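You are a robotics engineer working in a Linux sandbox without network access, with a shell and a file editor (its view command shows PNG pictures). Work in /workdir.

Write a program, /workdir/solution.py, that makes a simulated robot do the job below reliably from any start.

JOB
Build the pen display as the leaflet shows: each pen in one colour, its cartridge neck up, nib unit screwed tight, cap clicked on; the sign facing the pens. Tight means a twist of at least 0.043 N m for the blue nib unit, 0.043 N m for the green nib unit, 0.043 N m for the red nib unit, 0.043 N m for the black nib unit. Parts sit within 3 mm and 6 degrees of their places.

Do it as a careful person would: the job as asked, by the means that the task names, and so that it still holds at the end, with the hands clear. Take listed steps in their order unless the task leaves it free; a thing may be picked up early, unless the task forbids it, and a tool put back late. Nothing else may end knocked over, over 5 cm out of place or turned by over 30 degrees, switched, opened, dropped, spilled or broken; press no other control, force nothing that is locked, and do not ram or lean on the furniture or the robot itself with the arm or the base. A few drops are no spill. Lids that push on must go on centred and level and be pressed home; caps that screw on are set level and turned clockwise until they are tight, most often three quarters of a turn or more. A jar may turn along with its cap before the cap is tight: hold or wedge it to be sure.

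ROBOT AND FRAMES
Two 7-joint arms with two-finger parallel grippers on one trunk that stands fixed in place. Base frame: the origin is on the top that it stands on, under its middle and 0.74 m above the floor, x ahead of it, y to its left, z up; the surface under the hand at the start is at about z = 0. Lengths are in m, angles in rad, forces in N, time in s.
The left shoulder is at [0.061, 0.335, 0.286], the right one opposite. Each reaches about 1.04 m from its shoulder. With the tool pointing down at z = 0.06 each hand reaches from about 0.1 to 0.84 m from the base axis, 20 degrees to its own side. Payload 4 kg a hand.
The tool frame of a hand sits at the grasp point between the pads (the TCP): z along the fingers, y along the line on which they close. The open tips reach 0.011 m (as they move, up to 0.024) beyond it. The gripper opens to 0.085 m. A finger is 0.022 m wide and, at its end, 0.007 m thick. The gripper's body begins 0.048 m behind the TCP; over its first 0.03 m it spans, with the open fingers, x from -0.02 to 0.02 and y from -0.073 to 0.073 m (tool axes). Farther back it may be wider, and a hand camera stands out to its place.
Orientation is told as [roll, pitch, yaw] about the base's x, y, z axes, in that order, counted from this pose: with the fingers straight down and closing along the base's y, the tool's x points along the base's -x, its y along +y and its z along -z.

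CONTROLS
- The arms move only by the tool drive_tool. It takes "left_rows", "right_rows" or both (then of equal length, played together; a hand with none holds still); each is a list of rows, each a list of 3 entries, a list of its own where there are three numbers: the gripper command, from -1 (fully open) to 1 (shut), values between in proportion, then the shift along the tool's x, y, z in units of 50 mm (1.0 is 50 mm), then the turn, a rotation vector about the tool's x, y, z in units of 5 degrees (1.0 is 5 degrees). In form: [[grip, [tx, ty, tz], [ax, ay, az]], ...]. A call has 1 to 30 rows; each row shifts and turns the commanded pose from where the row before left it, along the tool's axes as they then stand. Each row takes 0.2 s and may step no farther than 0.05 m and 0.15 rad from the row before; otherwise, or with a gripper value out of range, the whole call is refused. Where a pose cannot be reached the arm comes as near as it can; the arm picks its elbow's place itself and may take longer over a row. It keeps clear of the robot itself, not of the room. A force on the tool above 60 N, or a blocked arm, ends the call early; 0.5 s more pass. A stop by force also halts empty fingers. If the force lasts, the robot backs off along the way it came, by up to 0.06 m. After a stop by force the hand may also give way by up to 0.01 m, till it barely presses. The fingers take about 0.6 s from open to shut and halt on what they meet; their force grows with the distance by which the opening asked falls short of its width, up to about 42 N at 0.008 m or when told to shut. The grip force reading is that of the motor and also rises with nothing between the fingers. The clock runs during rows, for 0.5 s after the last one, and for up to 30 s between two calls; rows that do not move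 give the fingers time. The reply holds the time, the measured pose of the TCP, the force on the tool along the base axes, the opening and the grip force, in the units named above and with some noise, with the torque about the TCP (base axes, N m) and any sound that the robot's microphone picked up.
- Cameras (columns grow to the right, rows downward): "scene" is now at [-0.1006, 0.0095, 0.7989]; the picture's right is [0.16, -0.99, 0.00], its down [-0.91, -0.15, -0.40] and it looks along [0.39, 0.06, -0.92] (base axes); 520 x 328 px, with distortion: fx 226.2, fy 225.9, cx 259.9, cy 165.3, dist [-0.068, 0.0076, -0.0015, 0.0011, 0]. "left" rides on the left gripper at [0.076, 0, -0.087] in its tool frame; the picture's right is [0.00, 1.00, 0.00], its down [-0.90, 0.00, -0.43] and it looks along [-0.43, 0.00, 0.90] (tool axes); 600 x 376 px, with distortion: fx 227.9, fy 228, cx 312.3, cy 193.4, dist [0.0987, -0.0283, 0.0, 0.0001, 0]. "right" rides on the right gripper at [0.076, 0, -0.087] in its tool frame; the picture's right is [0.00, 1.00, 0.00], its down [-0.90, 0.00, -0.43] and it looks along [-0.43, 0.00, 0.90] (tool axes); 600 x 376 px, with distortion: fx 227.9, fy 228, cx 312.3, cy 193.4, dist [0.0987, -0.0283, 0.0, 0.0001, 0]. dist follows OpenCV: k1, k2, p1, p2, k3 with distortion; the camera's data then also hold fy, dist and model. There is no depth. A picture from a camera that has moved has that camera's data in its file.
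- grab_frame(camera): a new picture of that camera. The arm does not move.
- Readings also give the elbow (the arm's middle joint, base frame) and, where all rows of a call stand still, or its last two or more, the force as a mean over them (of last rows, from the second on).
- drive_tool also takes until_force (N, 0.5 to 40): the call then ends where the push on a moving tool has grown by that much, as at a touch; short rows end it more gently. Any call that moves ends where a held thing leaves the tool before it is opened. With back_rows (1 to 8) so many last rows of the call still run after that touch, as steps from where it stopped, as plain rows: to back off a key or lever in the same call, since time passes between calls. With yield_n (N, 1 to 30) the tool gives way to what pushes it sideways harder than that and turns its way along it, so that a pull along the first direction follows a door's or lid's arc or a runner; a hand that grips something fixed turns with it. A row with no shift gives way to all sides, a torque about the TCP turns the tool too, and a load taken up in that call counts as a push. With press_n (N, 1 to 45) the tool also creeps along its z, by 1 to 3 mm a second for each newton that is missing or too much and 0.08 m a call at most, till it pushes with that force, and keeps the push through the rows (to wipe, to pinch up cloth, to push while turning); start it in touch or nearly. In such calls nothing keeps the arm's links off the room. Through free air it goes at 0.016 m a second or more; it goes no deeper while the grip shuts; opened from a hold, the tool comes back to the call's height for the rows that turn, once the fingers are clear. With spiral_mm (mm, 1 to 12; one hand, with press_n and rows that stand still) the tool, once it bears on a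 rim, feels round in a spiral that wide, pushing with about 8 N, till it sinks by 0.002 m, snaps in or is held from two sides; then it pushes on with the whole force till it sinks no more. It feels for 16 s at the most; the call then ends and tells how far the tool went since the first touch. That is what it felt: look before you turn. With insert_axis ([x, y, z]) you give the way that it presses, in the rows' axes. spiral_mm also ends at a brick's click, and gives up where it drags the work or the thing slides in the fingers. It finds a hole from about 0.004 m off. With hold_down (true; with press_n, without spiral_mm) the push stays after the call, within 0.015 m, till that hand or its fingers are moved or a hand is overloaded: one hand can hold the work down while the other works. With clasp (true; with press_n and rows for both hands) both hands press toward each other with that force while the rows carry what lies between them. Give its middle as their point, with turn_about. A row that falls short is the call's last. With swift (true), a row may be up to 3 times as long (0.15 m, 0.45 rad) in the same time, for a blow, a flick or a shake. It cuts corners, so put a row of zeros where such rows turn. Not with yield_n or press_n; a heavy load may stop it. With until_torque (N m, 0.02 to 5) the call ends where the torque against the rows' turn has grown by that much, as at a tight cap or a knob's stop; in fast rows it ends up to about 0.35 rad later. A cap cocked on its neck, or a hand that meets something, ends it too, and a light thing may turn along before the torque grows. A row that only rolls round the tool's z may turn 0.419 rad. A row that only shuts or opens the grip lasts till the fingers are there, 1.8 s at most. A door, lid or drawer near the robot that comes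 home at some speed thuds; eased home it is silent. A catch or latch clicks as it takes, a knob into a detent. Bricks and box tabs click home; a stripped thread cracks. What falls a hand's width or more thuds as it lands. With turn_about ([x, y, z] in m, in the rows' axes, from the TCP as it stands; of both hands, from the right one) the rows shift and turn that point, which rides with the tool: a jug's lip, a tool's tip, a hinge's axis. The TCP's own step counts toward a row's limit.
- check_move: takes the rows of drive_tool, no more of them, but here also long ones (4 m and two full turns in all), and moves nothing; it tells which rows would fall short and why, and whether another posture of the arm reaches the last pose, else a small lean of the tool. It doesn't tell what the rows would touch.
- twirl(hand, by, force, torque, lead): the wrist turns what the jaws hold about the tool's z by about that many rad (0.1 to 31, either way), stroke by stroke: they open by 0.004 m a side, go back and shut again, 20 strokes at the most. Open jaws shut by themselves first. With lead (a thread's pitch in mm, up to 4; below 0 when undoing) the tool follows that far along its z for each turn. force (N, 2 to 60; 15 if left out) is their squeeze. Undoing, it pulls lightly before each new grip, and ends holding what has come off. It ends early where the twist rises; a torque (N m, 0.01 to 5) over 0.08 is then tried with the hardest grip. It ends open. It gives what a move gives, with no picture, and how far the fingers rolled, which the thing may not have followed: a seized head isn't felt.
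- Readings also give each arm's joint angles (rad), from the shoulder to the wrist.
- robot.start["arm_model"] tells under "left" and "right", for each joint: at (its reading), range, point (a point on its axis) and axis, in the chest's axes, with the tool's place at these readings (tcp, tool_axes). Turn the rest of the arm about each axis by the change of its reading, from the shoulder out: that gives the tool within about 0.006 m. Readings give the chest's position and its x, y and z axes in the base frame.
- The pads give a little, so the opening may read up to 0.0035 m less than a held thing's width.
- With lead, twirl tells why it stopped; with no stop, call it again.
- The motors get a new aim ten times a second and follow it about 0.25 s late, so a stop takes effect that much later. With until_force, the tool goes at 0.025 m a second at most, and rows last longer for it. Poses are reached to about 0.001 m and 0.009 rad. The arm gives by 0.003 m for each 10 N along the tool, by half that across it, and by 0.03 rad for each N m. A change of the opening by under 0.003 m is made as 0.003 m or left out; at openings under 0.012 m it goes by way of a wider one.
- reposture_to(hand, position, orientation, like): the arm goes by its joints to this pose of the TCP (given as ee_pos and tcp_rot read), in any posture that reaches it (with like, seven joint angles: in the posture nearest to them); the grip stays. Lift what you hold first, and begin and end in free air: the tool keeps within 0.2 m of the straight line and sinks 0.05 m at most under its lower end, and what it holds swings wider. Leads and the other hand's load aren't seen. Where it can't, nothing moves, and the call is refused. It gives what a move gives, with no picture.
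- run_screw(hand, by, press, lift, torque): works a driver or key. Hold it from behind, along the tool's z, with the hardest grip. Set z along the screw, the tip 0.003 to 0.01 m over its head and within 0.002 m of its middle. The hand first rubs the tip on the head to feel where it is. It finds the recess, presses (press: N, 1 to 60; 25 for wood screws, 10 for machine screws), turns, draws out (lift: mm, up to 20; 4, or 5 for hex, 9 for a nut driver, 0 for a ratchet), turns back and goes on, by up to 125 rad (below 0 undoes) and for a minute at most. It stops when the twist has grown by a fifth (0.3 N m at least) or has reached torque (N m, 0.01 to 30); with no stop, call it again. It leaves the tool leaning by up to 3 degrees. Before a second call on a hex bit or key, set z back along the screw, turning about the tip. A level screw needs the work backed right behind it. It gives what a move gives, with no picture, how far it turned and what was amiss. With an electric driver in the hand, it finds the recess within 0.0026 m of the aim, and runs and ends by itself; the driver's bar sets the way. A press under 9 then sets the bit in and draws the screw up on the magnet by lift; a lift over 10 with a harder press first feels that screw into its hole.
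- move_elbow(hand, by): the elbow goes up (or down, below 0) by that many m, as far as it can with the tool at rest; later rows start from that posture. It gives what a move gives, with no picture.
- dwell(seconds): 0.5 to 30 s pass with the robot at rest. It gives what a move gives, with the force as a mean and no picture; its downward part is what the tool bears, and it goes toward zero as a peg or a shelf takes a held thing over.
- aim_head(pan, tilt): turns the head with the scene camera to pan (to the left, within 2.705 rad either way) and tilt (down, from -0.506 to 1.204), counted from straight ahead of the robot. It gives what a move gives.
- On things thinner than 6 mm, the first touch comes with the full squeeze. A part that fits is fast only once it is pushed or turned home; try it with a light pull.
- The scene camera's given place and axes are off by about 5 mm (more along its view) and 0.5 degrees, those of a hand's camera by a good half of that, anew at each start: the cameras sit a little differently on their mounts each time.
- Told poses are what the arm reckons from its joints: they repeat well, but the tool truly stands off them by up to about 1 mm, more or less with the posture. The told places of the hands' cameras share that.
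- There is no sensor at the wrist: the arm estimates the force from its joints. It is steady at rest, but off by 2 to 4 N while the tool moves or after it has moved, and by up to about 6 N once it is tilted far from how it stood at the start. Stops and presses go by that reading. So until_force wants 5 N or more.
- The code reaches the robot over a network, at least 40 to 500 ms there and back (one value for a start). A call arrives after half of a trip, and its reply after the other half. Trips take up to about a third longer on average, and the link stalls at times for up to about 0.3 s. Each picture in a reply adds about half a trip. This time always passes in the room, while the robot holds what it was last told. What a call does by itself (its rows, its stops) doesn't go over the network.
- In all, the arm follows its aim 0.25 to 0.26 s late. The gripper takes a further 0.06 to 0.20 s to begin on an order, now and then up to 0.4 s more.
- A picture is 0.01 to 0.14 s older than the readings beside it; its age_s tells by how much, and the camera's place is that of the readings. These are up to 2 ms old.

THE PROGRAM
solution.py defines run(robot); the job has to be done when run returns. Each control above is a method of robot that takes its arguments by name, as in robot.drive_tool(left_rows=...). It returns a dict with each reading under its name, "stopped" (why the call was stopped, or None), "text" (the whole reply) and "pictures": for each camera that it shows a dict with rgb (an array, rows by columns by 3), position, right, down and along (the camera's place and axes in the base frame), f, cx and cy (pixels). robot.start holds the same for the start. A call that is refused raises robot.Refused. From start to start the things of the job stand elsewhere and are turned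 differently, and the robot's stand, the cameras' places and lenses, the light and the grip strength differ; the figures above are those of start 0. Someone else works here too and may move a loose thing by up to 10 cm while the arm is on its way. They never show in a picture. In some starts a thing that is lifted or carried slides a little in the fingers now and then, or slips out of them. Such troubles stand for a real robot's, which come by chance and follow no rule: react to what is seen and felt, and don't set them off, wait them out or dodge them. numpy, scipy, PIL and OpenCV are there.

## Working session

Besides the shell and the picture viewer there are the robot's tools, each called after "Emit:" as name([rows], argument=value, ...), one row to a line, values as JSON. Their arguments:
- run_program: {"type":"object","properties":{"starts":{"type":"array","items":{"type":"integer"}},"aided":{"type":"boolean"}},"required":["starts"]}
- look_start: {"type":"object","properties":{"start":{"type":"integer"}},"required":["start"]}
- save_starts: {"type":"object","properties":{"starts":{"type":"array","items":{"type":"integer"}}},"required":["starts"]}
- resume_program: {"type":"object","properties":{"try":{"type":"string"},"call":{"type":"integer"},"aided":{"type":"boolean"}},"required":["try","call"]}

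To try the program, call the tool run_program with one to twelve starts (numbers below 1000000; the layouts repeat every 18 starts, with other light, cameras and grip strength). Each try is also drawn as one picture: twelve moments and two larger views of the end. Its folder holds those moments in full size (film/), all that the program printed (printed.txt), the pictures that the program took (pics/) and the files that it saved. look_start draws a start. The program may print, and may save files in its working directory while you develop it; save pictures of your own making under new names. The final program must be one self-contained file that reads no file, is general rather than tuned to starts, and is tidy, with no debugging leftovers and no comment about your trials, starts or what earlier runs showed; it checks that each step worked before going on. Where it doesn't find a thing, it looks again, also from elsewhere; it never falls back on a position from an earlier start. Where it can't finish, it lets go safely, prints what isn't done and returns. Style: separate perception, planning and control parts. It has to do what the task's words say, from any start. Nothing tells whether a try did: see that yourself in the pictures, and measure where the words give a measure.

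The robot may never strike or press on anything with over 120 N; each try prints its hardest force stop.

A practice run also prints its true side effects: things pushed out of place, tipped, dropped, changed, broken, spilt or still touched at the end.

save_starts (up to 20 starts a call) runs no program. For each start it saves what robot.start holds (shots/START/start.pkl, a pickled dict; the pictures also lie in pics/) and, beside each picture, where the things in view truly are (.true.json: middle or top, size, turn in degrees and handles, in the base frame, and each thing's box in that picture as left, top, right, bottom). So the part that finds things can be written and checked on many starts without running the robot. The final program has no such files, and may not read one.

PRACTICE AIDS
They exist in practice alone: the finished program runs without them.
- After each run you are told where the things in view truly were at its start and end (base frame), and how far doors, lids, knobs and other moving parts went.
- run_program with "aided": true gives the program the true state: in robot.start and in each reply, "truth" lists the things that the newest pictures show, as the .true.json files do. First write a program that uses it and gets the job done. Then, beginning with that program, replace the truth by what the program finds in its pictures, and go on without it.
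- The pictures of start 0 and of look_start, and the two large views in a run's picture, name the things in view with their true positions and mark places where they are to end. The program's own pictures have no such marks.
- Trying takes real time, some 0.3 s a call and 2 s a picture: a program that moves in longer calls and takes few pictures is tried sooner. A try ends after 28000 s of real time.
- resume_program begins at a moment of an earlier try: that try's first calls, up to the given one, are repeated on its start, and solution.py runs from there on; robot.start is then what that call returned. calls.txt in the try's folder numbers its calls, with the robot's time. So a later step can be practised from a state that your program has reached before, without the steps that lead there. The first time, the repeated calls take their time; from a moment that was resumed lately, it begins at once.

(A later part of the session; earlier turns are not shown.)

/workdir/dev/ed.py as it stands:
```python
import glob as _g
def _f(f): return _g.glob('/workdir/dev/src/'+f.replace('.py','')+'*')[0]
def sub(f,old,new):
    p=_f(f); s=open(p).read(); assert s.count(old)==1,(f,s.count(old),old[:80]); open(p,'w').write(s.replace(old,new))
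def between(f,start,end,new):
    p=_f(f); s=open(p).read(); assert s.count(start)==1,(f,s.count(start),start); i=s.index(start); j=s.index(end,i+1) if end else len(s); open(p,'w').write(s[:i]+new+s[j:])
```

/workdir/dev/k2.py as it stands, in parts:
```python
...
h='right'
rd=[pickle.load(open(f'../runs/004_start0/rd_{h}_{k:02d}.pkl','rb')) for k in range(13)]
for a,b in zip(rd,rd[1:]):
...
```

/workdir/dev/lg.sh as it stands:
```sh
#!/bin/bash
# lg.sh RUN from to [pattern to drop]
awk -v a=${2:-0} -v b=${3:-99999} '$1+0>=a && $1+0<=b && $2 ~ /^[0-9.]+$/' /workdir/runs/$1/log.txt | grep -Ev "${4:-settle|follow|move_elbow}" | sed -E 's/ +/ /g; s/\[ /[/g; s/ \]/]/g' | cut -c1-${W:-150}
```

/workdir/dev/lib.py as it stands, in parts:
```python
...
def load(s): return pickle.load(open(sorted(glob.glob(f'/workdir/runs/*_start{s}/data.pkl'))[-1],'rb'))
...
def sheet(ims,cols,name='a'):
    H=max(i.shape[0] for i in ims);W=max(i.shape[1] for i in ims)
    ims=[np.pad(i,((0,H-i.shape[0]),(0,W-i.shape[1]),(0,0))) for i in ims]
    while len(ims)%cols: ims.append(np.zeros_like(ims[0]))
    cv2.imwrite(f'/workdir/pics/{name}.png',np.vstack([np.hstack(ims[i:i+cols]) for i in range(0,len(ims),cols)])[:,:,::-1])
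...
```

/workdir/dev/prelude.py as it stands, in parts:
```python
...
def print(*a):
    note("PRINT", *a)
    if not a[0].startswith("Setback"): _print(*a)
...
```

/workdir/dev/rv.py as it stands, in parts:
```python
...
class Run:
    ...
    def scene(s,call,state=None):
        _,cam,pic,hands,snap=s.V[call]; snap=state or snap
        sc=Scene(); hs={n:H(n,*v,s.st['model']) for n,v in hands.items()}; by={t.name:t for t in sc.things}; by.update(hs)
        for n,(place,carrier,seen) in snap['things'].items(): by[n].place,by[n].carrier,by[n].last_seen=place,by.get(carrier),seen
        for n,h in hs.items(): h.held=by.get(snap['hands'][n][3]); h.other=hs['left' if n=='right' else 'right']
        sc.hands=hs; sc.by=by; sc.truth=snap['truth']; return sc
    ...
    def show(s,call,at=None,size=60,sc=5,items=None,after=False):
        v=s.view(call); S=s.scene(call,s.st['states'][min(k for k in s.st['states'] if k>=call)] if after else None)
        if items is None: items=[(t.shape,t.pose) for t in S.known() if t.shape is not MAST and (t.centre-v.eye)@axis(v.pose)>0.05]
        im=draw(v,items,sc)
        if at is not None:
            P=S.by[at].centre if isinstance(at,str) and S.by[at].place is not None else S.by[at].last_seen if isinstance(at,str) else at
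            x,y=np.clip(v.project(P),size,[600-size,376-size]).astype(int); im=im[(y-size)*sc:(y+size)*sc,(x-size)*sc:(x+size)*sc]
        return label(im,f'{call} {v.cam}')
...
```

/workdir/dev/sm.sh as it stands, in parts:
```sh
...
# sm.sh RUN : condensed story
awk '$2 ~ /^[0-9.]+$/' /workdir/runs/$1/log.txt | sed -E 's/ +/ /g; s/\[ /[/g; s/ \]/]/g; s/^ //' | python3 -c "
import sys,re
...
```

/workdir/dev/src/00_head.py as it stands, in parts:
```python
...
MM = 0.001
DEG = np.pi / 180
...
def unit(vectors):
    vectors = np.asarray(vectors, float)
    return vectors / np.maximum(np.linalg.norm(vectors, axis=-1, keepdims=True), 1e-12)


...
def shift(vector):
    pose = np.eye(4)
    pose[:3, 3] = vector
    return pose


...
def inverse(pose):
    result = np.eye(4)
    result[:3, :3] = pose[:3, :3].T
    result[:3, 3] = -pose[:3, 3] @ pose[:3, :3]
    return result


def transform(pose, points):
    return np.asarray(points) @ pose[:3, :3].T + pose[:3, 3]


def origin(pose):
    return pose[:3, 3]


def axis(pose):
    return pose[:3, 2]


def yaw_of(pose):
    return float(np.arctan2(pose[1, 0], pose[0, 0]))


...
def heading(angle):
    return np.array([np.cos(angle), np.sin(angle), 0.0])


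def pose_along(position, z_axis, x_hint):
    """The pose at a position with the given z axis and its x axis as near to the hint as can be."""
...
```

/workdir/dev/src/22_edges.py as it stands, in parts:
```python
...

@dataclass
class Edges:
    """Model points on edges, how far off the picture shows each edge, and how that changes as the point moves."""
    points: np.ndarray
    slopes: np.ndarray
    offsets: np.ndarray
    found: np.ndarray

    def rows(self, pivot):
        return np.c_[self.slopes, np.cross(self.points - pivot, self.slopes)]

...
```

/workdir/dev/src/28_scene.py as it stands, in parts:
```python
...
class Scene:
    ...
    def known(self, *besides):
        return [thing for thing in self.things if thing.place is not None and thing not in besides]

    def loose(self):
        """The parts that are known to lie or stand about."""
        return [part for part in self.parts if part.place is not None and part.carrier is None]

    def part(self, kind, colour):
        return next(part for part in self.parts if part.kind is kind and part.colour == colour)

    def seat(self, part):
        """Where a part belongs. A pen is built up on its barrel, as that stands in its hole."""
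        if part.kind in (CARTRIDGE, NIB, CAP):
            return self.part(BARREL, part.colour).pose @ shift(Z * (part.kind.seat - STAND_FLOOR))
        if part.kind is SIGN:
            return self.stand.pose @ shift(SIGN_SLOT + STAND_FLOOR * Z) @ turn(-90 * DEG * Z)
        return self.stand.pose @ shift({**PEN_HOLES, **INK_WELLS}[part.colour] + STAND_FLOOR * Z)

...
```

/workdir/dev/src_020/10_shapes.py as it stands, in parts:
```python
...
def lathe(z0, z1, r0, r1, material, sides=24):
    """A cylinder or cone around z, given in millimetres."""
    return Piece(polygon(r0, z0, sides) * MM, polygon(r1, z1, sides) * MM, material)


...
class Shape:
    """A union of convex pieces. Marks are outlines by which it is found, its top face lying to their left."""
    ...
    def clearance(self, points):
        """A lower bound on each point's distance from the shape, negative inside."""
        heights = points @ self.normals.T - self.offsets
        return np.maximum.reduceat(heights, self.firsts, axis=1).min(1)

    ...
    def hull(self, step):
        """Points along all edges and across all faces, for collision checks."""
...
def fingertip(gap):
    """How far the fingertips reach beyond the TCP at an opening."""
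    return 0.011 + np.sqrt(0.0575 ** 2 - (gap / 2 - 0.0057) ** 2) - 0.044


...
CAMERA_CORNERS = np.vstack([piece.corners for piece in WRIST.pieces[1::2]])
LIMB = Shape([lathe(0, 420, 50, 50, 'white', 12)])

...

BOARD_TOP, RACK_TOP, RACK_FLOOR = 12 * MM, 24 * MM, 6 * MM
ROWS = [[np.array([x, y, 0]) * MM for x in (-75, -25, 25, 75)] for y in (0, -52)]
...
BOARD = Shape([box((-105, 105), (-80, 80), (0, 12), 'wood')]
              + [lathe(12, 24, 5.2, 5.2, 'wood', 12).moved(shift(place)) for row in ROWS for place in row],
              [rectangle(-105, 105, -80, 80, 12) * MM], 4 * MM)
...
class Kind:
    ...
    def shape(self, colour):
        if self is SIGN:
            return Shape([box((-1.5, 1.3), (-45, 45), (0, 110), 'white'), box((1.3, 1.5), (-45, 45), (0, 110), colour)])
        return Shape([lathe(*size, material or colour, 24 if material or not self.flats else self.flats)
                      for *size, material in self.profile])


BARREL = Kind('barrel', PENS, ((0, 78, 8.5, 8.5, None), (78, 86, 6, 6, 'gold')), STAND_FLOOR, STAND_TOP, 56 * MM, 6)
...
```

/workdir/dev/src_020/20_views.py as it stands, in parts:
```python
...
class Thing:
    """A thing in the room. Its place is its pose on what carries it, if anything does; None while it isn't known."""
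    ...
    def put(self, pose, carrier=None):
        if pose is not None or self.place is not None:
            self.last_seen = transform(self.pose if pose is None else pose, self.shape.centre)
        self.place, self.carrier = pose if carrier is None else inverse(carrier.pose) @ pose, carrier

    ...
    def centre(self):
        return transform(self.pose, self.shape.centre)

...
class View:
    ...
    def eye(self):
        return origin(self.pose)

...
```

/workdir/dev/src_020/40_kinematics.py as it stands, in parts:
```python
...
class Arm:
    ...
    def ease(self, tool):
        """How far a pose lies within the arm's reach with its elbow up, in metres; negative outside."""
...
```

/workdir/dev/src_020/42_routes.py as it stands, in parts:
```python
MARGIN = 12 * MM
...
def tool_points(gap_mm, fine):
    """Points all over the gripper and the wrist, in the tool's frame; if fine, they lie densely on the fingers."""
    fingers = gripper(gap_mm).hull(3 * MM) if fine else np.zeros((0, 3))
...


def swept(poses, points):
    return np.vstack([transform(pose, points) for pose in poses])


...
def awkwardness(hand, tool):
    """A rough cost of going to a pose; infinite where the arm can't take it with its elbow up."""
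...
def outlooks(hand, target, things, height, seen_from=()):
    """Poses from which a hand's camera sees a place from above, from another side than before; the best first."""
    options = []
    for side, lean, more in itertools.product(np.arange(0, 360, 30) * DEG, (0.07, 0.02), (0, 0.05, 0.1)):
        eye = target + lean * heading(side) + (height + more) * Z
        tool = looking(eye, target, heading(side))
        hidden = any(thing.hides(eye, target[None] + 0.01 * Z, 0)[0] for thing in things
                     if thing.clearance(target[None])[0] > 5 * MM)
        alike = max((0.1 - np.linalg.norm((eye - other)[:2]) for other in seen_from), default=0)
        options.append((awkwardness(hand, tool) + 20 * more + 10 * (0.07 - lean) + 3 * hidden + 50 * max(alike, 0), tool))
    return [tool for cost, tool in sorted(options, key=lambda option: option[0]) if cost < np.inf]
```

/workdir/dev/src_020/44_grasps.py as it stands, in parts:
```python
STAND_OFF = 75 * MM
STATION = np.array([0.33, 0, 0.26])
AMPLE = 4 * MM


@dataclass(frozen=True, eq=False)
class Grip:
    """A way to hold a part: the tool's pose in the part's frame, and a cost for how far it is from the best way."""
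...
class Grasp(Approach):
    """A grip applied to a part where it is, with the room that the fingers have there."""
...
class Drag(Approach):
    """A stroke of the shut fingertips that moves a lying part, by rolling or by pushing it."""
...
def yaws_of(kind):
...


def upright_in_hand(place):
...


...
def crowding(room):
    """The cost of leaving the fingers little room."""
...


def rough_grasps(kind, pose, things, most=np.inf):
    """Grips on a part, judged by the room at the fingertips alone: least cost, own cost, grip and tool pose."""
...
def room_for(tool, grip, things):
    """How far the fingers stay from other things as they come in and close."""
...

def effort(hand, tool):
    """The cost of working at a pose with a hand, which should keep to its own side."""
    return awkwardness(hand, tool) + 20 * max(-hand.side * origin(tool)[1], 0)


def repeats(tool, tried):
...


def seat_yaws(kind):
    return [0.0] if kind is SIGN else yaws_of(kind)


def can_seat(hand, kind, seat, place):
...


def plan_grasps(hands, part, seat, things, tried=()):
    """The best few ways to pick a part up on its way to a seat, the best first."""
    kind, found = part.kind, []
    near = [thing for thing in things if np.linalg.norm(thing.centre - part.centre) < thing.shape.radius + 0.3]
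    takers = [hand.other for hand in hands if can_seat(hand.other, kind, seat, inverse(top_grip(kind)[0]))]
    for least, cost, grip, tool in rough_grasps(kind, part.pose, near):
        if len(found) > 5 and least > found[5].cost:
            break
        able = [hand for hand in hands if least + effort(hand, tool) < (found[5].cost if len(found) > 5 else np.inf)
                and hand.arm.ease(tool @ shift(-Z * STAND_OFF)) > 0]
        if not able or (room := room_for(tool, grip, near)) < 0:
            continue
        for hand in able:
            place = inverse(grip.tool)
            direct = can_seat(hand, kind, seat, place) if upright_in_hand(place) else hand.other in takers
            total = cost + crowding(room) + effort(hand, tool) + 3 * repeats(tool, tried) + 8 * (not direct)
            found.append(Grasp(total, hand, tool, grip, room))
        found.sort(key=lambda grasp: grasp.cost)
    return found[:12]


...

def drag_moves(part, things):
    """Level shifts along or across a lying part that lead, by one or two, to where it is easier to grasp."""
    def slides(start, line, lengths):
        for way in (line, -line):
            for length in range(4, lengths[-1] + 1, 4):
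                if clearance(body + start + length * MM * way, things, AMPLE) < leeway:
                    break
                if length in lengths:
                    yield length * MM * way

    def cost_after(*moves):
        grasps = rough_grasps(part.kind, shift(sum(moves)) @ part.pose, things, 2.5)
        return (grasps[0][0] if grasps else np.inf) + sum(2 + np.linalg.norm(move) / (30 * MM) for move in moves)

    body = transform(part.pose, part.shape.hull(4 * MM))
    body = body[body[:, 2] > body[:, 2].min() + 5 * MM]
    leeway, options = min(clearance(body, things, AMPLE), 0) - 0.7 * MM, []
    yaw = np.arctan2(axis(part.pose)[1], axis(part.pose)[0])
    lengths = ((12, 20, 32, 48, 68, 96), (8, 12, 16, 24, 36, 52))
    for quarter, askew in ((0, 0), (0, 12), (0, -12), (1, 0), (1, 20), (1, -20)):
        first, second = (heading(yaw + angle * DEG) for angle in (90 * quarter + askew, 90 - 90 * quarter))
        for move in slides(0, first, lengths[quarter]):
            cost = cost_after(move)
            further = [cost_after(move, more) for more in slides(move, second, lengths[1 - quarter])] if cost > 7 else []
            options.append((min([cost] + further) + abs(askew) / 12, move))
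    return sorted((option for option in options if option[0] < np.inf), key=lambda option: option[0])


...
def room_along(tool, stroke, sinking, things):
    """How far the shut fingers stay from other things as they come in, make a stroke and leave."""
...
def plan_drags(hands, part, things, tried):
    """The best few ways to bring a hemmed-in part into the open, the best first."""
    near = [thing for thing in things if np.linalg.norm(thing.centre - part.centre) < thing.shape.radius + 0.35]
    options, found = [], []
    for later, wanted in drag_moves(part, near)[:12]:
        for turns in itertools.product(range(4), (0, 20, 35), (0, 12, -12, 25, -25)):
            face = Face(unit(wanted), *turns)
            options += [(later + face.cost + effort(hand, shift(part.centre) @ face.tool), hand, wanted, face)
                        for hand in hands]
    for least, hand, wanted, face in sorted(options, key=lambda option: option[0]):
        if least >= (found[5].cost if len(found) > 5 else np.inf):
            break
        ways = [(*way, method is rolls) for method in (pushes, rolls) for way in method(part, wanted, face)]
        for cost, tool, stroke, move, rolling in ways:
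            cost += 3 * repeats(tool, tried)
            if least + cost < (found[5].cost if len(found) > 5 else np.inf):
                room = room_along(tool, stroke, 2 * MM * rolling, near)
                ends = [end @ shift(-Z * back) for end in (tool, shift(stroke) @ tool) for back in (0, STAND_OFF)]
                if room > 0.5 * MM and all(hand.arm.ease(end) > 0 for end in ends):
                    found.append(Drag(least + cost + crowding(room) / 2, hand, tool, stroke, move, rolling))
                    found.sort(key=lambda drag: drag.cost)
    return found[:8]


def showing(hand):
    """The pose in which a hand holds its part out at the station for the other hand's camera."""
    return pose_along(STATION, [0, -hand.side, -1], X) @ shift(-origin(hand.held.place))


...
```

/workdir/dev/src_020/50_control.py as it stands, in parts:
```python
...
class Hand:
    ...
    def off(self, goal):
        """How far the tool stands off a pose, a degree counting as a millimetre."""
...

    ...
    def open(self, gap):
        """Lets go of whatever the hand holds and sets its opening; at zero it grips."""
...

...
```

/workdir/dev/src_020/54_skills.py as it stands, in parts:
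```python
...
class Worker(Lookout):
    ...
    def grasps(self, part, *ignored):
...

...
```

```bash
cd /workdir/dev; export OMP_NUM_THREADS=1 OPENBLAS_NUM_THREADS=1; ./lg.sh 020_start43 150 420 'settle|move_elbow|follow' | cut -c1-160 | grep -v "found.*\(cap\|nib\|bottle\)" | head -40; cat > t.py <<'E'
exec(open('/workdir/dev/rv.py').read().split("if __name__")[0])
r=Run('020_start43'); ims=[]
cs=[c for c in sorted(r.V) if r.V[c][4]['truth'].get('red pen barrel',{}).get('tilt',0)>5][:9]; print(cs)
for c in cs[1:]:
    t=r.V[c][4]['truth']['red pen barrel']; ims.append(r.show(c,np.array(t['centre']),73,3,items=[]))
print(t)
sheet(ims,4)
E
python t.py
```

```text
 154 219.8 == black barrel 1
 161 259.3 confirm black barrel True at [334.76 154.32 49.34] tilt 1 err [-0.24 -0.68 0.34] tt 0
 162 259.3 take black barrel left 0.01 4.00 0.00 31.00
 168 267.4 shut 16.80 17.00 [0.61 -0.55 0.77]
 169 269.0 == black barrel 2
 176 278.3 inspect black barrel 0.79 d[0.33 -0.61 -0.35] r[0.2 -0.34 0.01] at [330.32 31.09 289.76] tilt 45 err [0.32 0.09 0.76] tt 45
 180 282.6 inspect2 0.68 d[0. -0.05 -0.] r[0.01 0. 0.] d[0.77 0. 0.74] r[-0. -0.21 0.]
 186 290.9 hover left [0.37 -0.14 0.33]
 186 290.9 own view 0.80 [-0.46 1.43] d[-1.75 -0.38 1.07] r[0.13 -0.54 -0.]
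 191 297.9 lowered black barrel [0.09 0.04 0.77] 16.80
 193 301.0 == blue barrel 1
 198 305.2 confirm blue barrel True at [334.06 104.23 49.82] tilt 1 err [-0.94 -0.77 0.82] tt 0
 199 305.2 take blue barrel left 0.00 4.00 0.00 31.00
 205 313.4 shut 17.20 17.00 [0.65 -0.73 -0.05]
 206 314.9 == blue barrel 2
 212 322.9 inspect blue barrel 0.78 d[0.95 0.17 0.77] r[-0.03 0.38 0.] at [331.04 30.54 289.27] tilt 45 err [0.04 -0.46 0.27] tt 46
 216 327.2 inspect2 0.75 d[0. 0.84 -0.01] r[-0.96 0. -0.01] d[0.09 0. 0.09] r[0. -0.32 -0.01]
 222 334.7 hover left [0.24 0.54 0.55]
 222 334.7 own view 0.63 [-0.04 -3.24] d[2.45 -0.02 0.88] r[0.04 1.92 -0.]
 228 342.8 inspect blue barrel 0.78 d[4.09 0.15 1.03] r[-0.03 1.37 -0.02] at [333.5 28.66 290.28] tilt 45 err [-0.5 -0.34 0.28] tt 45
 232 347.2 inspect2 0.76 d[-0. 0.22 -0.] r[-0.44 0. 0.01] d[0.16 0. 0.79] r[-0. -0.38 -0.02]
 238 354.0 hover left [-0.05 -0.08 0.07]
 238 354.0 own view 0.63 [-0.31 1.66] d[-2.21 -0.27 1.73] r[0.07 -0.26 -0.06]
 243 360.6 lowered blue barrel [0.08 -0.43 -0.25] 16.80
 245 363.3 == green barrel 1
 250 368.4 confirm green barrel True at [333.02 203.96 48.66] tilt 0 err [-0.98 -1.04 -0.34] tt 0
 251 368.4 take green barrel left 0.01 4.00 0.00 31.00
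 257 376.5 shut 17.20 17.00 [0.18 0.11 0.09]
 258 378.0 == green barrel 2
 264 385.3 inspect green barrel 0.73 d[4.81 -0.62 0.51] r[0.2 1.43 -0.05] at [333.36 30.27 288.21] tilt 45 err [0.36 0.27 0.21] tt 45
 268 389.6 inspect2 0.73 d[-0. 0.04 -0.] r[-0.2 0. 0.01] d[0.99 0. 0.54] r[-0. -0.13 -0.02]
 274 397.5 hover left [-0.29 0.03 -0.16]
 274 397.5 own view 0.49 [0.59 2.05] d[-2.35 0.44 1.37] r[-0.21 -0.17 0.04]
 279 404.2 lowered green barrel [0.37 -0.59 0.13] 16.80
 281 407.0 == red barrel 1
 286 411.0 confirm red barrel True at [333.06 54.55 50.33] tilt 0 err [-0.94 -0.45 1.33] tt 0
 287 411.0 take red barrel left 0.00 4.00 0.00 31.00
 293 418.9 shut 17.20 17.00 [0.17 0.21 -0.64]
 294 420.3 ! left drive_tool stopped in row 5 (left hand): the held thing left the tool; the commanded pose is now the measured one []
 294 420.3 PRINT Setback: the red barrel slipped out of the fingers.
[299, 303, 308, 313, 319, 323, 328, 332, 337]
{'name': 'red pen barrel', 'centre': [0.343, 0.055, 0.049], 'size': [0.017, 0.02, 0.086], 'yaw': -61.0, 'tilt': 15, 'foot_top_z': [0.005, 0.094]}
```

View /workdir/pics/a.png

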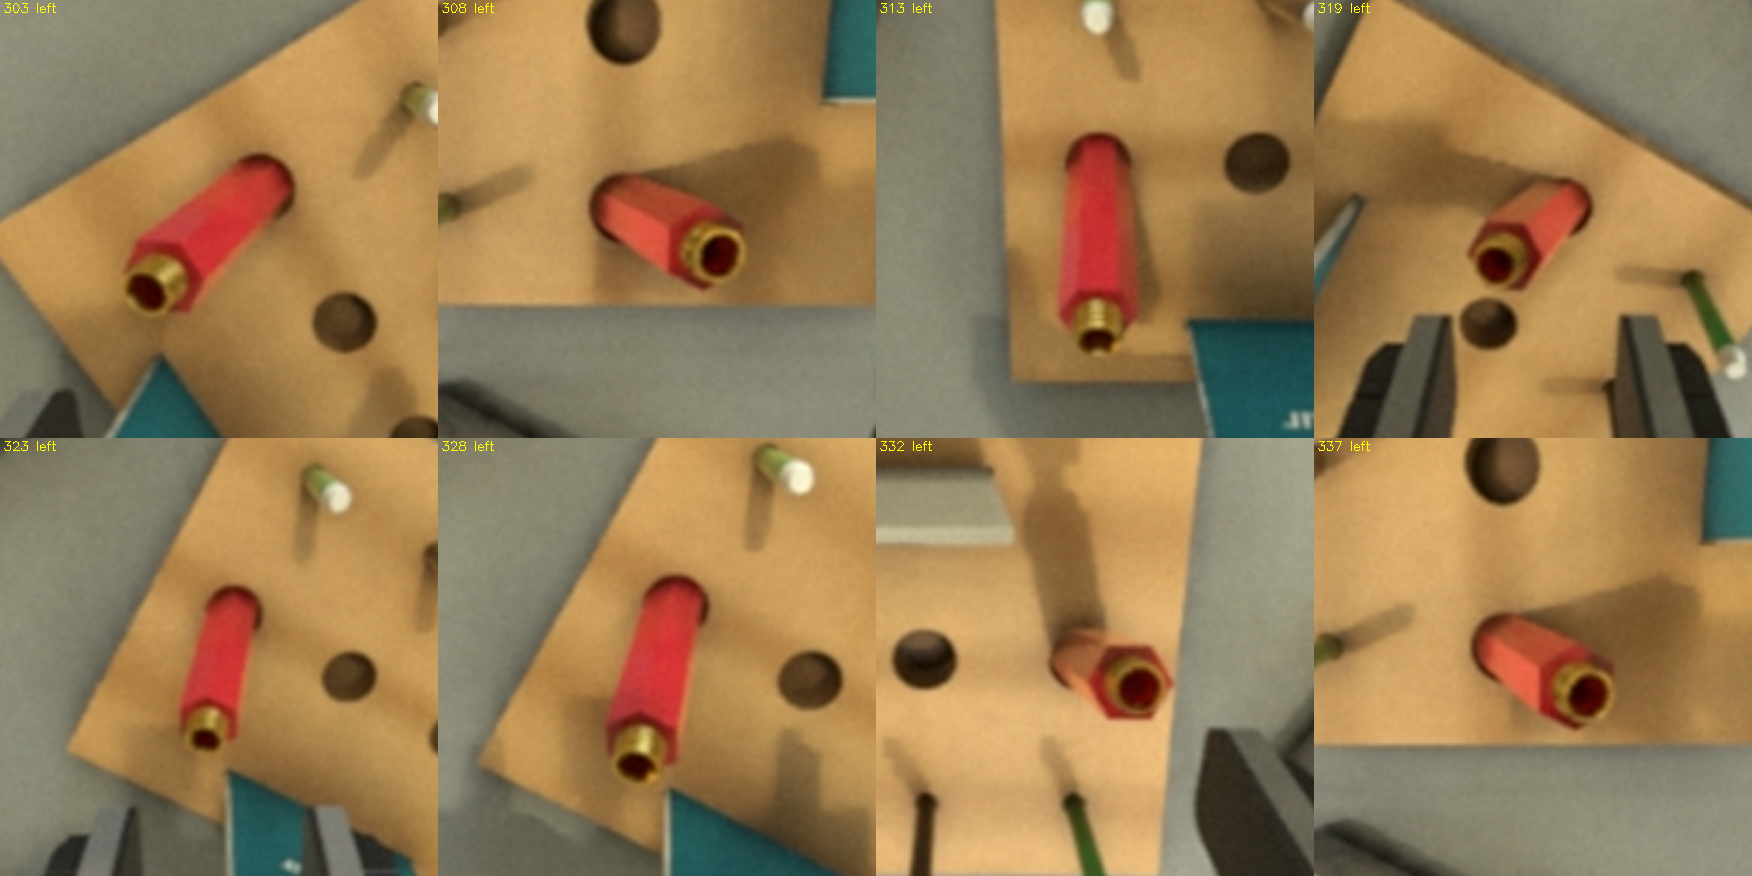

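```bash
cd /workdir/dev; for r in 51 52 49 40 47 48; do echo "== $r"; W=40 ./sm.sh 020_start$r; done; grep -c "slipped" ../runs/01[5-9]*/log.txt ../runs/020*/log.txt | grep -v ":0" | sed 's/..\/runs\///; s/\/log.txt//' | tr '\n' ' '; ls -d ../runs/01[5-9]* ../runs/020* | wc -l
```

```text
== 51
|156 red.B Til sp . . . |chk . . . . |chk |489 blu.N T~1.00 iiiilttt |603 bla.N T~0.50 <621 the fingers met something on the way to the black nib unit.> TTiilttt |722 red.N T~0.53 Tiilttt |830 gre.N <840 there was no way to the green nib unit.>* !850 left reposture_to []; !851 right reposture_to []; !858 check left hand would fall short: row 14; !859 check left hand would fall short: row 18; !860 check left hand would fall short: row 21; R872 !879 check right hand would fall short: row 7; !880 check right hand would fall short: row 7; !881 check right hand would fall short: row 1; !886 check right hand would fall short: row 1; !887 check right hand would fall short: row 3; !888 check right hand would fall short: row 2; !889 check right hand would fall short: row 2; !894 check right hand would fall short: row 2; !895 check right hand would fall short: row 3; !896 check right hand would fall short: row 2; !897 check right hand would fall short: row 2; !926 check left hand would fall short: row 4 ; !927 check left hand would fall short: row 4,; !928 check left hand would fall short: row 7,; !929 check left hand would fall short: row 8,; !930 check left hand would fall short: row 10; !931 check left hand would fall short: row 18; !932 check left hand would fall short: row 4 ; !933 check left hand would fall short: row 4,; !934 check left hand would fall short: row 7,; !935 check left hand would fall short: row 8,; !936 check left hand would fall short: row 10; !937 check left hand would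 fall short: row 18; !938 check left hand would fall short: row 3,; !939 check left hand would fall short: row 4,; !940 check left hand would fall short: row 7,; !941 check left hand would fall short: row 8,; !942 check left hand would fall short: row 10; !943 check left hand would fall short: row 18; !944 check left hand would fall short: row 4 ; !945 check left hand would fall short: row 4,; !946 check left hand would fall short: row 7,; !947 check left hand would fall short: row 8,; !948 check left hand would fall short: row 10; !949 check left hand would fall short: row 18; !950 check left hand would fall short: row 4 ; !951 check left hand would fall short: row 4,; !952 check left hand would fall short: row 7,; !953 check left hand would fall short: row 8,; !954 check left hand would fall short: row 10; !955 check left hand would fall short: row 18; !956 check left hand would fall short: row 3,; !957 check left hand would fall short: row 4,; !958 check left hand would fall short: row 7,; !959 check left hand would fall short: row 8,; !960 check left hand would fall short: row 10; !961 check left hand would fall short: row 18; !962 check left hand would fall short: row 4 ; !963 check left hand would fall short: row 4,; !964 check left hand would fall short: row 7,; !965 check left hand would fall short: row 8,; !966 check left hand would fall short: row 10; !967 check left hand would fall short: row 18; !968 check left hand would fall short: row 3,; !969 check left hand would fall short: row 5,; !970 check left hand would fall short: row 5,; !971 check left hand would fall short: row 7,; !972 check left hand would fall short: row 10; !973 check left hand would fall short: row 18; !974 check left hand would fall short: row 25; !975 check left hand would fall short: row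 29; !976 check left hand would fall short: row 16; !977 check left hand would fall short: row 14; !978 check left hand would fall short: row 16; !979 check left hand would fall short: row 18; !980 check left hand would fall short: row 4 ; !981 check left hand would fall short: row 4,; !982 check left hand would fall short: row 7,; !983 check left hand would fall short: row 8,; !984 check left hand would fall short: row 10; !985 check left hand would fall short: row 18; <985 called for another approach.> !990 check left hand would fall short: row 15; !991 check left hand would fall short: row 20; !992 check left hand would fall short: row 15; !993 check left hand would fall short: row 17; !994 check left hand would fall short: row 18; !995 check left hand would fall short: row 20; !996 check left hand would fall short: row 21; !997 check left hand would fall short: row 19; <997 there was no way to the green nib unit.> !1001 left reposture_to []; !1002 right reposture_to []; !1008 check left hand would fall short: row 24; !1009 check left hand would fall short: row 29; !1010 check left hand would fall short: row 5,; !1011 check left hand would fall short: row 15; !1012 check left hand would fall short: row 16; !1013 check left hand would fall short: row 19; !1014 check left hand would fall short: row 24; !1015 check left hand would fall short: row 29; !1016 check left hand would fall short: row 5,; !1017 check left hand would fall short: row 15; !1018 check left hand would fall short: row 16; !1019 check left hand would fall short: row 19; !1020 check left hand would fall short: row 24; !1021 check left hand would fall short: row 29; !1022 check left hand would fall short: row 5,; !1023 check left hand would fall short: row 14; !1024 check left hand would fall short: row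 16; !1025 check left hand would fall short: row 19; !1026 check left hand would fall short: row 24; !1027 check left hand would fall short: row 29; !1028 check left hand would fall short: row 5,; !1029 check left hand would fall short: row 15; !1030 check left hand would fall short: row 17; !1031 check left hand would fall short: row 20; !1032 check left hand would fall short: row 21; !1033 check left hand would fall short: row 24; !1034 check left hand would fall short: row 29; !1035 check left hand would fall short: row 5,; !1036 check left hand would fall short: row 15; !1037 check left hand would fall short: row 16; !1038 check left hand would fall short: row 19; !1039 check left hand would fall short: row 20; !1040 check left hand would fall short: row 24; !1041 check left hand would fall short: row 29; !1042 check left hand would fall short: row 5,; !1043 check left hand would fall short: row 15; !1044 check left hand would fall short: row 17; !1045 check left hand would fall short: row 20; !1046 check left hand would fall short: row 21; !1047 check left hand would fall short: row 24; !1048 check left hand would fall short: row 29; !1049 check left hand would fall short: row 5,; !1050 check left hand would fall short: row 14; !1051 check left hand would fall short: row 16; !1052 check left hand would fall short: row 19; Tiilttt |chk |1141 red.C Tiillp . |1301 blu.C T~1.12 iillp |1391 gre.C R1411 Tiilp |chk . . |chk |1648 tea.S Tikl |chk <1702 display is built.>
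== 52
. . . . |chk . . . . |chk . |552 bla.N T(gre.C) Tiilttt |658 red.N T~0.37 iilttt |738 blu.N T !760 right drive_tool stopped in row 2 (right; <760 slipped out of the fingers.> TTiilttt |chk |897 blu.C Tiillp |977 gre.C T <1017 the fingers did not close on the green cap.> Tiilp |1094 bla.C T~0.90 iilp |1177 red.C TTiilp |chk . . |chk |1427 tea.S Tikl |chk <1482 display is built.>
== 49
. |203 red.B T !216 left drive_tool stopped in row 5 (left h; <216 slipped out of the fingers.> . . . |chk . . . . |chk . . |721 gre.N T~0.41 iilttt |802 bla.N R820 R856 R891 Tiilttt |chk . |1085 bla.C Tiillp |1169 blu.C T <1210 the fingers did not close on the blue cap.> Tiilp |1292 gre.C T~0.98 Tiilp |chk . |1487 pur.I Til sp |chk |1547 tea.S Tikkl |chk <1607 display is built.>
== 40
|154 bla.B Til sp . . |283 red.B Til sp |chk . . . . |chk . |586 blu.N T~0.84 iilttt |670 red.N R692 |711 bla.N TTiilttt . |chk |912 bla.C Tillp |970 blu.C Tiillp |1053 red.C T~0.40 iilp |1134 gre.C TTiilp |chk |1259 ora.I Ti . |1354 ora.I T <1393 the fingers did not close on the orange ink bottle.> Tiil |chk |1481 tea.S Tikl |chk <1543 display is built.>
== 47
|151 bla.B Til sp . . . |chk . |354 blu.c Tilll . . |chk |485 blu.N R502 T !552 check left hand would fall short: row 19; !553 check left hand would fall short: row 19; !554 check left hand would fall short: row 19; Tiilllttt |641 bla.N T~0.92 iilttt |722 gre.N R737 |757 red.N T~0.63 iilttt |838 gre.N R854 R892 T~0.49 Tiilttt |chk . . . . |chk . . |chk |1466 tea.S Tikl |chk <1526 display is built.>
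== 48
. . . . |chk . . . . |chk |470 red.c p |481 bla.N Tiiilllttt |586 gre.N Tiillttt |670 blu.N Tiiiilttt |782 red.N T~0.76 iilllllllttt |chk . . . . |chk . . |chk |1327 tea.S Tikl <1364 did not go in.> ikl |chk <1400 display is built.>
016_start10:1 016_start11:1 016_start3:1 020_start43:1 020_start46:1 020_start49:1 020_start52:1 020_start53:2 38
```

```bash
cd /workdir/dev; ./lg.sh 020_start52 977 1022 | cut -c1-150;  ./lg.sh 020_start49 1169 1215 | cut -c1-150; ./lg.sh 020_start40 1259 1400 | grep -v "inspect\|hover" | cut -c1-150; W=230 ./lg.sh 020_start51 830 1075 | awk '!/check/ || (++n%12==1)'
```

```text
 977 1668.5 == green cap 1
 989 1687.0 confirm green cap 0.73 True at [261.83 -75.55 9.58] tilt 89 err [-0.17 0.45 0.58] tt 90
 990 1687.0 take green cap right 0.01 4.00 0.00 34.00
 996 1695.8 shut 0.00 18.00 [-0.34 0.13 0.95]
1017 1716.3 found green cap 0.72 at [259.78 -158. 8.84] tilt 89 err [-1.22 -1. -0.16] tt 90
1017 1716.3 PRINT Setback: the fingers did not close on the green cap.
1017 1716.3 == green cap 2
1169 2234.2 == blue cap 1
1182 2255.7 confirm blue cap 0.77 True at [344.36 -482.26 21.73] tilt 90 err [-0.64 0.74 0.73] tt 90
1183 2255.7 take blue cap right 0.02 3.88 0.00 34.00
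1189 2266.1 shut 0.00 18.00 [0.15 -0.26 0.3]
1210 2294.3 found blue cap 0.71 at [295.96 -453.46 21.23] tilt 89 err [-0.04 0.54 0.23] tt 90
1210 2294.3 PRINT Setback: the fingers did not close on the blue cap.
1210 2294.3 == blue cap 2
1259 2114.5 seated blue cap 0.34 [0.96 0.66 2.54] 0.82
1259 2114.5 seated green cap 0.52 [-0.03 -0.6 1.46] 1.23
1259 2114.5 seated red cap 0.69 [-0.13 -1.04 1.23] 0.29
1259 2114.5 seated black cap 0.69 [0.19 -0. 0.63] 0.76
1259 2114.5 == orange ink bottle 1
1268 2126.7 confirm orange ink bottle 0.69 True at [457.81 -356.27 27.21] tilt 64 err [-1.19 -0.27 -0.79] tt 60
1269 2126.7 take orange ink bottle right 0.79 4.00 0.75 50.40
1275 2135.7 shut 33.10 34.40 [0.24 -0.51 -1.25]
1276 2137.2 == orange ink bottle 2
1282 2145.0 == orange ink bottle 3
1290 2157.2 == purple ink bottle 1
1299 2171.9 confirm purple ink bottle 0.61 True at [205.99 -366.01 16.72] tilt 91 err [-0.01 -1.01 0.72] tt 91
1300 2171.9 take purple ink bottle right 2.46 4.00 1.50 50.40
1306 2181.2 shut 33.10 34.40 [0.42 -0.23 0.3]
1307 2183.0 == purple ink bottle 2
1326 2211.6 shut 25.50 26.00 [-0.22 0.71 0.06]
1328 2214.8 == purple ink bottle 3
1347 2240.7 own view 0.56 [-0.49 1.78] d[-1.33 -0.35 -0.29] r[1.23 0.92 0.04]
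1352 2247.8 lowered purple ink bottle [0.51 -0.39 -1.53] 25.50
1354 2250.2 == orange ink bottle 4
1367 2268.3 confirm orange ink bottle 0.69 True at [182.63 -20.33 15.88] tilt 93 err [-0.37 -1.33 -1.12] tt 91
1368 2268.3 take orange ink bottle right 0.02 4.00 0.00 50.40
1374 2277.3 shut 0.00 34.40 [0.35 0.43 -0.51]
1393 2297.6 found orange ink bottle 0.74 at [89.65 -13.21 17.29] tilt 93 err [0.65 1.79 0.29] tt 91
1393 2297.6 PRINT Setback: the fingers did not close on the orange ink bottle.
1393 2297.6 == orange ink bottle 5
 830 1441.2 == green nib unit 1
 840 1460.3 PRINT Setback: there was no way to the green nib unit.
 840 1460.3 == green nib unit 2
 845 1469.5 PRINT Setback: there was no way to the green nib unit.
 845 1469.5 == green nib unit 3
 850 1481.9 ! left reposture_to []
 851 1485.3 ! right reposture_to []
 858 1497.3 ! check left hand would fall short: row 14 (row 14: the arm would meet the robot's body; short by 0.023 m and 0.0 rad; no clear posture reaches the last pose from here; it does w
 864 1502.3 confirm green nib unit 0.74 True at [181.45 -320.01 5.15] tilt 101 err [-0.55 -0.01 -0.85] tt 99
 872 1514.7 drag green nib unit left True 10.37 [-11.94 -1.18 0.] True [1.23 0.17 0.67]
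 889 1535.9 == green nib unit 4
 896 1539.3 ! check right hand would fall short: row 23, 28, 29 (row 23: the arm would meet the robot's body; short by 0.002 m and 0.14 rad; no clear posture reaches the last pose from here;
 914 1557.1 found purple ink bottle 0.74 at [317.83 -285.63 41.45] tilt 0 err [-0.17 -0.63 0.45] tt 0
 914 1557.1 found green nib unit 0.68 at [172.02 -303.24 6.48] tilt 99 err [0.02 -2.24 0.48] tt 98
 914 1557.1 == green nib unit 5
 925 1576.2 confirm green nib unit 0.74 True at [172.32 -300.81 4.89] tilt 101 err [0.32 0.19 -1.11] tt 98
 936 1576.2 ! check left hand would fall short: row 10, 11, 12, 13, 14, 15, 16 (row 10: the arm would meet the other arm; short by 0.018 m and 0.0 rad; no clear posture reaches the last pose
 948 1576.2 ! check left hand would fall short: row 10, 11, 12, 13, 14, 15, 16 (row 10: the arm would meet the other arm; short by 0.009 m and 0.0 rad; no clear posture reaches the last pose
 960 1576.2 ! check left hand would fall short: row 10, 11, 12, 13, 14, 15, 16 (row 10: the arm would meet the other arm; short by 0.02 m and 0.0 rad; no clear posture reaches the last pose 
 972 1576.2 ! check left hand would fall short: row 10, 11, 12, 13, 14, 15, 16 (row 10: the arm would meet the other arm; short by 0.017 m and 0.0 rad; no clear posture reaches the last pose
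 984 1576.2 ! check left hand would fall short: row 10, 11, 12, 13, 14, 15, 16 (row 10: the arm would meet the other arm; short by 0.013 m and 0.0 rad; no clear posture reaches the last pose
 985 1576.2 PRINT Setback: the green nib unit called for another approach.
 985 1576.2 == green nib unit 6
 997 1591.4 PRINT Setback: there was no way to the green nib unit.
 997 1591.4 == green nib unit 7
1001 1609.0 ! left reposture_to []
1002 1610.6 ! right reposture_to []
1010 1619.2 ! check left hand would fall short: row 5, 6, 7, 8, 9, 10, 11, 12, 13, 14, 15, 16 (row 5: the arm would meet the other arm; short by 0.001 m and 0.07 rad; no clear posture reache
1022 1619.2 ! check left hand would fall short: row 5, 6, 7, 8, 9, 10, 11, 12, 13, 14, 15, 16 (row 5: the arm would meet the other arm; short by 0.001 m and 0.07 rad; no clear posture reache
1034 1619.2 ! check left hand would fall short: row 29 (row 29: the arm would meet the robot's body; short by 0.028 m and 0.0 rad; no clear posture reaches the last pose from here; it does w
1046 1619.2 ! check left hand would fall short: row 21, 22 (row 21: the arm would meet the other arm; short by 0.115 m and 0.0 rad; no clear posture reaches the last pose from here; it does 
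1056 1629.9 confirm green nib unit 0.74 True at [172.35 -300.6 4.29] tilt 100 err [0.35 0.4 -1.71] tt 98
1057 1629.9 take green nib unit left 10.68 2.40 2.35 33.20
1063 1638.1 shut 16.80 17.20 [0.01 -0.22 -0.07]
1064 1639.7 == green nib unit 8
1073 1649.0 inspect green nib unit 0.71 d[-0.19 -0.1 -2.4] r[-0. -0.13 0.] at [303.95 6.76 266.19] tilt 79 err [-1.05 0.76 0.19] tt 78
```

```bash
cd /workdir/dev; export OMP_NUM_THREADS=1 OPENBLAS_NUM_THREADS=1; cat > /tmp/e.py <<'E'
exec(open('/workdir/dev/ed.py').read())
# ---- models
sub('10_shapes',"LIMB = Shape([lathe(0, 420, 50, 50, 'white', 12)])","LIMB, COLUMN = Shape([lathe(0, 420, 50, 50, 'white', 12)]), Shape([lathe(0, 700, 58, 58, 'white', 12)])")
sub('10_shapes',"BOARD_TOP, RACK_TOP, RACK_FLOOR = 12 * MM, 24 * MM, 6 * MM","BOARD_TOP, RACK_TOP, RACK_FLOOR, PEG_WIDTH = 12 * MM, 24 * MM, 6 * MM, 10.4 * MM")
# ---- approaches
between('44_grasps','@dataclass\nclass Approach','@dataclass\nclass Grasp','''@dataclass
class Approach:
    """A pose of a hand at a part, to which it comes along its fingers from a pose that stands off."""
    cost: float
    hand: object
    tool: np.ndarray
    stand_off: np.ndarray


''')
sub('44_grasps','''def effort(hand, tool):''','''def column(hand):
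    """The base and the upper arm of a parked hand, as an obstacle."""
    return Thing('column', COLUMN, shift(hand.arm.shoulder * [1, 1, 0]))


def stand_off(hand, tool, gap, things):
    """The nearest pose behind a tool's pose that is free enough to travel to; None if there is none."""
    body = tool_points(round(gap / MM), False)
    if clearance(transform(tool, body), [column(hand.other)], MARGIN) < MARGIN:
        return None
    for back in STAND_OFF + np.arange(4) * 25 * MM:
        pose = tool @ shift(-Z * back)
        room = clearance(transform(pose, body), things + [column(hand.other)], MARGIN)
        if room < 2 * MM or hand.arm.ease(pose) < 0:
            break
        if room == MARGIN:
            return pose
    return None


def effort(hand, tool):''')
sub('44_grasps','''        able = [hand for hand in hands if least + effort(hand, tool) < (found[5].cost if len(found) > 5 else np.inf)
                and hand.arm.ease(tool @ shift(-Z * STAND_OFF)) > 0]
        if not able or (room := room_for(tool, grip, near)) < 0:
            continue
        for hand in able:
            place = inverse(grip.tool)
            direct = can_seat(hand, kind, seat, place) if upright_in_hand(place) else hand.other in takers
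            total = cost + crowding(room) + effort(hand, tool) + 3 * repeats(tool, tried) + 8 * (not direct)
            found.append(Grasp(total, hand, tool, grip, room))
''','''        able = [hand for hand in hands if least + effort(hand, tool) < bar(found)]
        if not able or (room := room_for(tool, grip, near)) < 0:
            continue
        for hand in able:
            if (outer := stand_off(hand, tool, grip.opening, near + [part])) is not None:
                place = inverse(grip.tool)
                direct = can_seat(hand, kind, seat, place) if upright_in_hand(place) else hand.other in takers
                total = cost + crowding(room) + effort(hand, tool) + 3 * repeats(tool, tried) + 8 * (not direct)
                found.append(Grasp(total, hand, tool, outer, grip, room))
''')
sub('44_grasps','''        if len(found) > 5 and least > found[5].cost:
''','''        if least > bar(found):
''')
sub('44_grasps','''def seat_yaws(kind):''','''def bar(found):
    """The cost that an approach has to beat to be among the best few."""
    return found[5].cost if len(found) > 5 else np.inf


def seat_yaws(kind):''')
sub('44_grasps','def drag_moves(part, things):','def drag_moves(hands, part, things):')
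sub('44_grasps','''        grasps = rough_grasps(part.kind, shift(sum(moves)) @ part.pose, things, 2.5)
        return (grasps[0][0] if grasps else np.inf) + sum(2 + np.linalg.norm(move) / (30 * MM) for move in moves)
''','''        least = np.inf
        for cost, _, _, tool in rough_grasps(part.kind, shift(sum(moves)) @ part.pose, things, 2.5)[:12]:
            if cost + 1 < least:
                least = min(least, cost + min(effort(hand, tool) for hand in hands))
        return least + sum(2 + np.linalg.norm(move) / (30 * MM) for move in moves)
''')
sub('44_grasps','if cost > 7 else []','if cost > 8 else []')
sub('44_grasps','drag_moves(part, near)[:12]','drag_moves(hands, part, near)[:12]')
between('44_grasps','''        if least >= (found[5].cost''','def showing(hand)','''        if least >= bar(found):
            break
        ways = [(*way, method is rolls) for method in (pushes, rolls) for way in method(part, wanted, face)]
        for cost, tool, stroke, move, rolling in ways:
            cost += least + 3 * repeats(tool, tried)
            if cost < bar(found) and (room := room_along(tool, stroke, 2 * MM * rolling, near)) > 0.5 * MM:
                outers = [stand_off(hand, end, 0, near) for end in (tool, shift(stroke) @ tool)]
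                if all(outer is not None for outer in outers) and hand.arm.ease(shift(stroke) @ tool) > 0:
                    found.append(Drag(cost + crowding(room) / 2, hand, tool, outers[0], stroke, move, rolling))
                    found.sort(key=lambda drag: drag.cost)
    return found[:8]


def rides(part, board):
    return board.clearance(np.array([[*part.centre[:2], BOARD_TOP / 2]]))[0] < 0


def board_moves(part, board, home, things):
    """Shifts that take the peg board away from a part and leave it near its home, the most helpful first."""
    def gap(move):
        return min(board.clearance(body - move).min(), 0.05)

    body, outline = transform(part.pose, part.shape.hull(4 * MM)), transform(board.pose, BOARD.hull(8 * MM))
    fixed, options = [thing for thing in things if thing.kind is None], []
    lying = [thing for thing in things if thing.kind and not rides(thing, board)]
    leeway = min(clearance(outline, fixed, 8 * MM), 5 * MM)
    for angle, length in itertools.product(np.arange(0, 360, 22.5) * DEG, (20, 30, 40)):
        move = heading(yaw_of(board.pose) + angle) * length * MM
        path = swept([shift(share * move) for share in (0.5, 1)], outline)
        if (np.linalg.norm(origin(board.pose) + move - origin(home)) < BOARD_LEEWAY and gap(move) > gap(0) + 12 * MM
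                and clearance(path, fixed, 8 * MM) >= leeway):
            shoved = sum(max(-board.clearance(transform(other.pose, other.shape.hull(4 * MM)) - move).min(), 0)
                         for other in lying)
            options.append((shoved / 2 - gap(move), move))
    return [move for _, move in sorted(options, key=lambda option: option[0])]


def plan_board_shifts(hands, part, board, home, things):
    """Ways to slide the peg board, by one of its pegs, away from a part that lies beside it; the best first."""
    grip, found = Grip(0, np.eye(4), PEG_WIDTH + 2 * AMPLE, PEG_GAP), []
    staying = [thing for thing in things + [part] if not (thing.kind and rides(thing, board))]
    moves = board_moves(part, board, home, things + [column(hand) for hand in hands])
    for (rank, move), peg, yaw in itertools.product(enumerate(moves[:3]), np.vstack(ROWS), yaws_of(BARREL)):
        top = transform(board.pose, peg + (BOARD_TOP + 4 * MM) * Z)
        tool = pose_along(top, -Z, heading(yaw)) @ shift(-Z * fingertip(PEG_WIDTH))
        cost = rank + np.linalg.norm(np.cross(top - origin(board.pose), unit(move))) / (30 * MM)
        hand = min(hands, key=lambda hand: effort(hand, tool))
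        cost += max(effort(hand, end) for end in (tool, shift(move) @ tool))
        if (cost < bar(found) and room_for(tool, grip, things + [part, board]) > 2.5 * MM
                and all(room_for(shift(share * move) @ tool, grip, staying) > 2.5 * MM for share in (0.5, 1))
                and (outer := stand_off(hand, tool, PEG_GAP, things)) is not None):
            found.append(Drag(cost, hand, tool, outer, move, move, False))
            found.sort(key=lambda drag: drag.cost)
    return found[:8]


''')
sub('44_grasps','AMPLE = 4 * MM\n','AMPLE = 4 * MM\nBOARD_LEEWAY, PEG_GAP = 41 * MM, 26 * MM\n')
sub('42_routes','(0.07, 0.02), (0, 0.05, 0.1)','(0.07, 0.02, 0.14), (0, 0.05, 0.1)')
sub('42_routes','''        options.append((awkwardness(hand, tool) + 20 * more + 10 * (0.07 - lean) + 3 * hidden + 50 * max(alike, 0), tool))
''','''        cost = awkwardness(hand, tool) + 20 * more + max(10 * (0.07 - lean), 30 * (lean - 0.07))
        options.append((cost + 3 * hidden + 50 * max(alike, 0), tool))
''')
E
python /tmp/e.py; cat > t.py <<'E'
exec(open('/workdir/dev/rv.py').read().split("if __name__")[0]); exec(open('why.py').read())
def show(S,Hs,p,tag):
    t0=time.time(); G=plan_grasps(Hs,p,S.seat(p),S.known(p)); print(tag,p.centre/MM,'G',[(g.hand.name[0],round(float(g.cost),1),round(float(g.room)/MM,1)) for g in G[:3]],'%.0fs'%(time.time()-t0),end=' ')
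    t0=time.time(); D=plan_drags(Hs,p,S.known(p),[]); print('D',[(g.hand.name[0],round(float(g.cost),1),'R' if g.rolling else 'P',(g.move/MM).round()[:2]) for g in D[:2]],'%.0fs'%(time.time()-t0))
for run,name,c in (('020_start45','green nib unit',775),('020_start46','green nib unit',678),('020_start46','green nib unit',973),('020_start46','green nib unit',1359),('020_start55','black nib unit',742),('020_start51','green nib unit',830)):
    r=Run(run); S=r.scene(max(r.V),r.st['states'][c]); p=S.by[name]; Hs=list(S.hands.values())
    for h in Hs: h.pose=pose_along([0.27, h.side * 0.56, 0.36], -Z, heading(h.side * 30 * DEG)); h.held=None
    if c<800 or c==830:
        P=pickle.load(open(f'sc_{run[-2:]}.pkl','rb'))
        for t in S.furniture+S.loose(): t.put(P[t.name])
    show(S,Hs,p,run+f' {c}')
    t0=time.time(); B=plan_board_shifts(Hs,p,S.board,S.board.pose,S.known(p,S.board)); print('    B',[(g.hand.name[0],round(float(g.cost),1),(g.move/MM).round()[:2]) for g in B[:2]],'%.0fs'%(time.time()-t0))
    if B:
        for t in [t for t in S.loose() if t is not p and rides(t,S.board)]+[S.board]: t.put(shift(B[0].move)@t.pose)
        c0=p.centre; a=unit(axis(p.pose)*[1,1,0])*np.cos(.17)-Z*np.sin(.17); p.put(pose_along(np.r_[c0[:2],.0062]-a*.0255,a,-Z))
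        show(S,Hs,p,'    after')
E
python t.py
```

```text
020_start45 775 [ 384.52 -289.38    5.87] G [] 1s D [('r', 18.2, 'P', array([ -4., -96.])), ('r', 19.5, 'P', array([ -4., -96.]))] 12s
    B [('r', 4.2, array([-37.,  15.])), ('r', 4.6, array([-37.,  15.]))] 0s
    after [ 384.52 -289.38    6.2 ] G [] 0s D [('r', 9.0, 'P', array([ 1., 32.])), ('r', 9.7, 'P', array([ 1., 32.]))] 14s
020_start46 678 [ 290.1  -230.85   14.  ] G [('r', 17.2, 0.8), ('r', 17.4, 0.8), ('r', 17.9, 0.8)] 1s D [('r', 18.3, 'P', array([-52.,  -0.])), ('r', 19.0, 'P', array([-52.,  -0.]))] 5s
    B [('r', 0.9, array([ -1., -40.])), ('r', 2.2, array([ -1., -40.]))] 0s
    after [ 290.1  -230.85    6.2 ] G [('r', 11.8, 2.6), ('r', 12.7, 2.6), ('r', 14.6, 1.2)] 1s D [('r', 11.0, 'P', array([8., 0.])), ('r', 11.1, 'P', array([12.,  0.]))] 18s
020_start46 973 [ 284.45 -234.06   12.55] G [] 0s D [] 0s
    B [('r', 0.9, array([ -1., -40.])), ('r', 2.2, array([ -1., -40.]))] 0s
    after [ 284.45 -234.06    6.2 ] G [('r', 12.2, 2.4), ('r', 12.2, 2.3), ('r', 12.4, 2.6)] 0s D [('r', 8.4, 'P', array([7., 4.])), ('r', 8.5, 'P', array([7., 4.]))] 9s
020_start46 1359 [ 266.59 -234.02    8.92] G [] 0s D [] 21s
    B [('r', 0.9, array([  1., -40.])), ('r', 2.3, array([  1., -40.]))] 0s
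    after [ 266.59 -234.02    6.2 ] G [('r', 14.4, 1.5), ('r', 14.4, 1.5), ('r', 15.1, 1.5)] 1s D [('r', 7.0, 'P', array([ 31., -10.])), ('r', 7.3, 'P', array([ 46., -14.]))] 13s
020_start55 742 [ 138.11 -264.57    6.68] G [] 0s D [('r', 16.7, 'P', array([-27.,  39.])), ('r', 16.8, 'P', array([-39.,  56.]))] 7s
    B [('r', 2.5, array([ 21., -21.])), ('r', 3.5, array([21., 21.]))] 0s
    after [ 138.11 -264.57    6.2 ] G [] 1s D [('r', 14.4, 'P', array([-26.,  63.])), ('r', 14.4, 'P', array([-18.,  44.]))] 6s
020_start51 830 [ 180.86 -320.37    6.18] G [] 0s D [('r', 14.9, 'P', array([-9., 96.])), ('r', 15.3, 'P', array([-9., 96.]))] 5s
    B [('l', 5.9, array([ 21., -21.])), ('l', 6.2, array([ 21., -21.]))] 0s
    after [ 180.86 -320.37    6.2 ] G [('l', 12.3, 2.6), ('l', 12.6, 1.9), ('l', 12.8, 2.1)] 0s D [('r', 13.9, 'P', array([-9., 96.])), ('r', 13.9, 'P', array([-4., 48.]))] 5s
```

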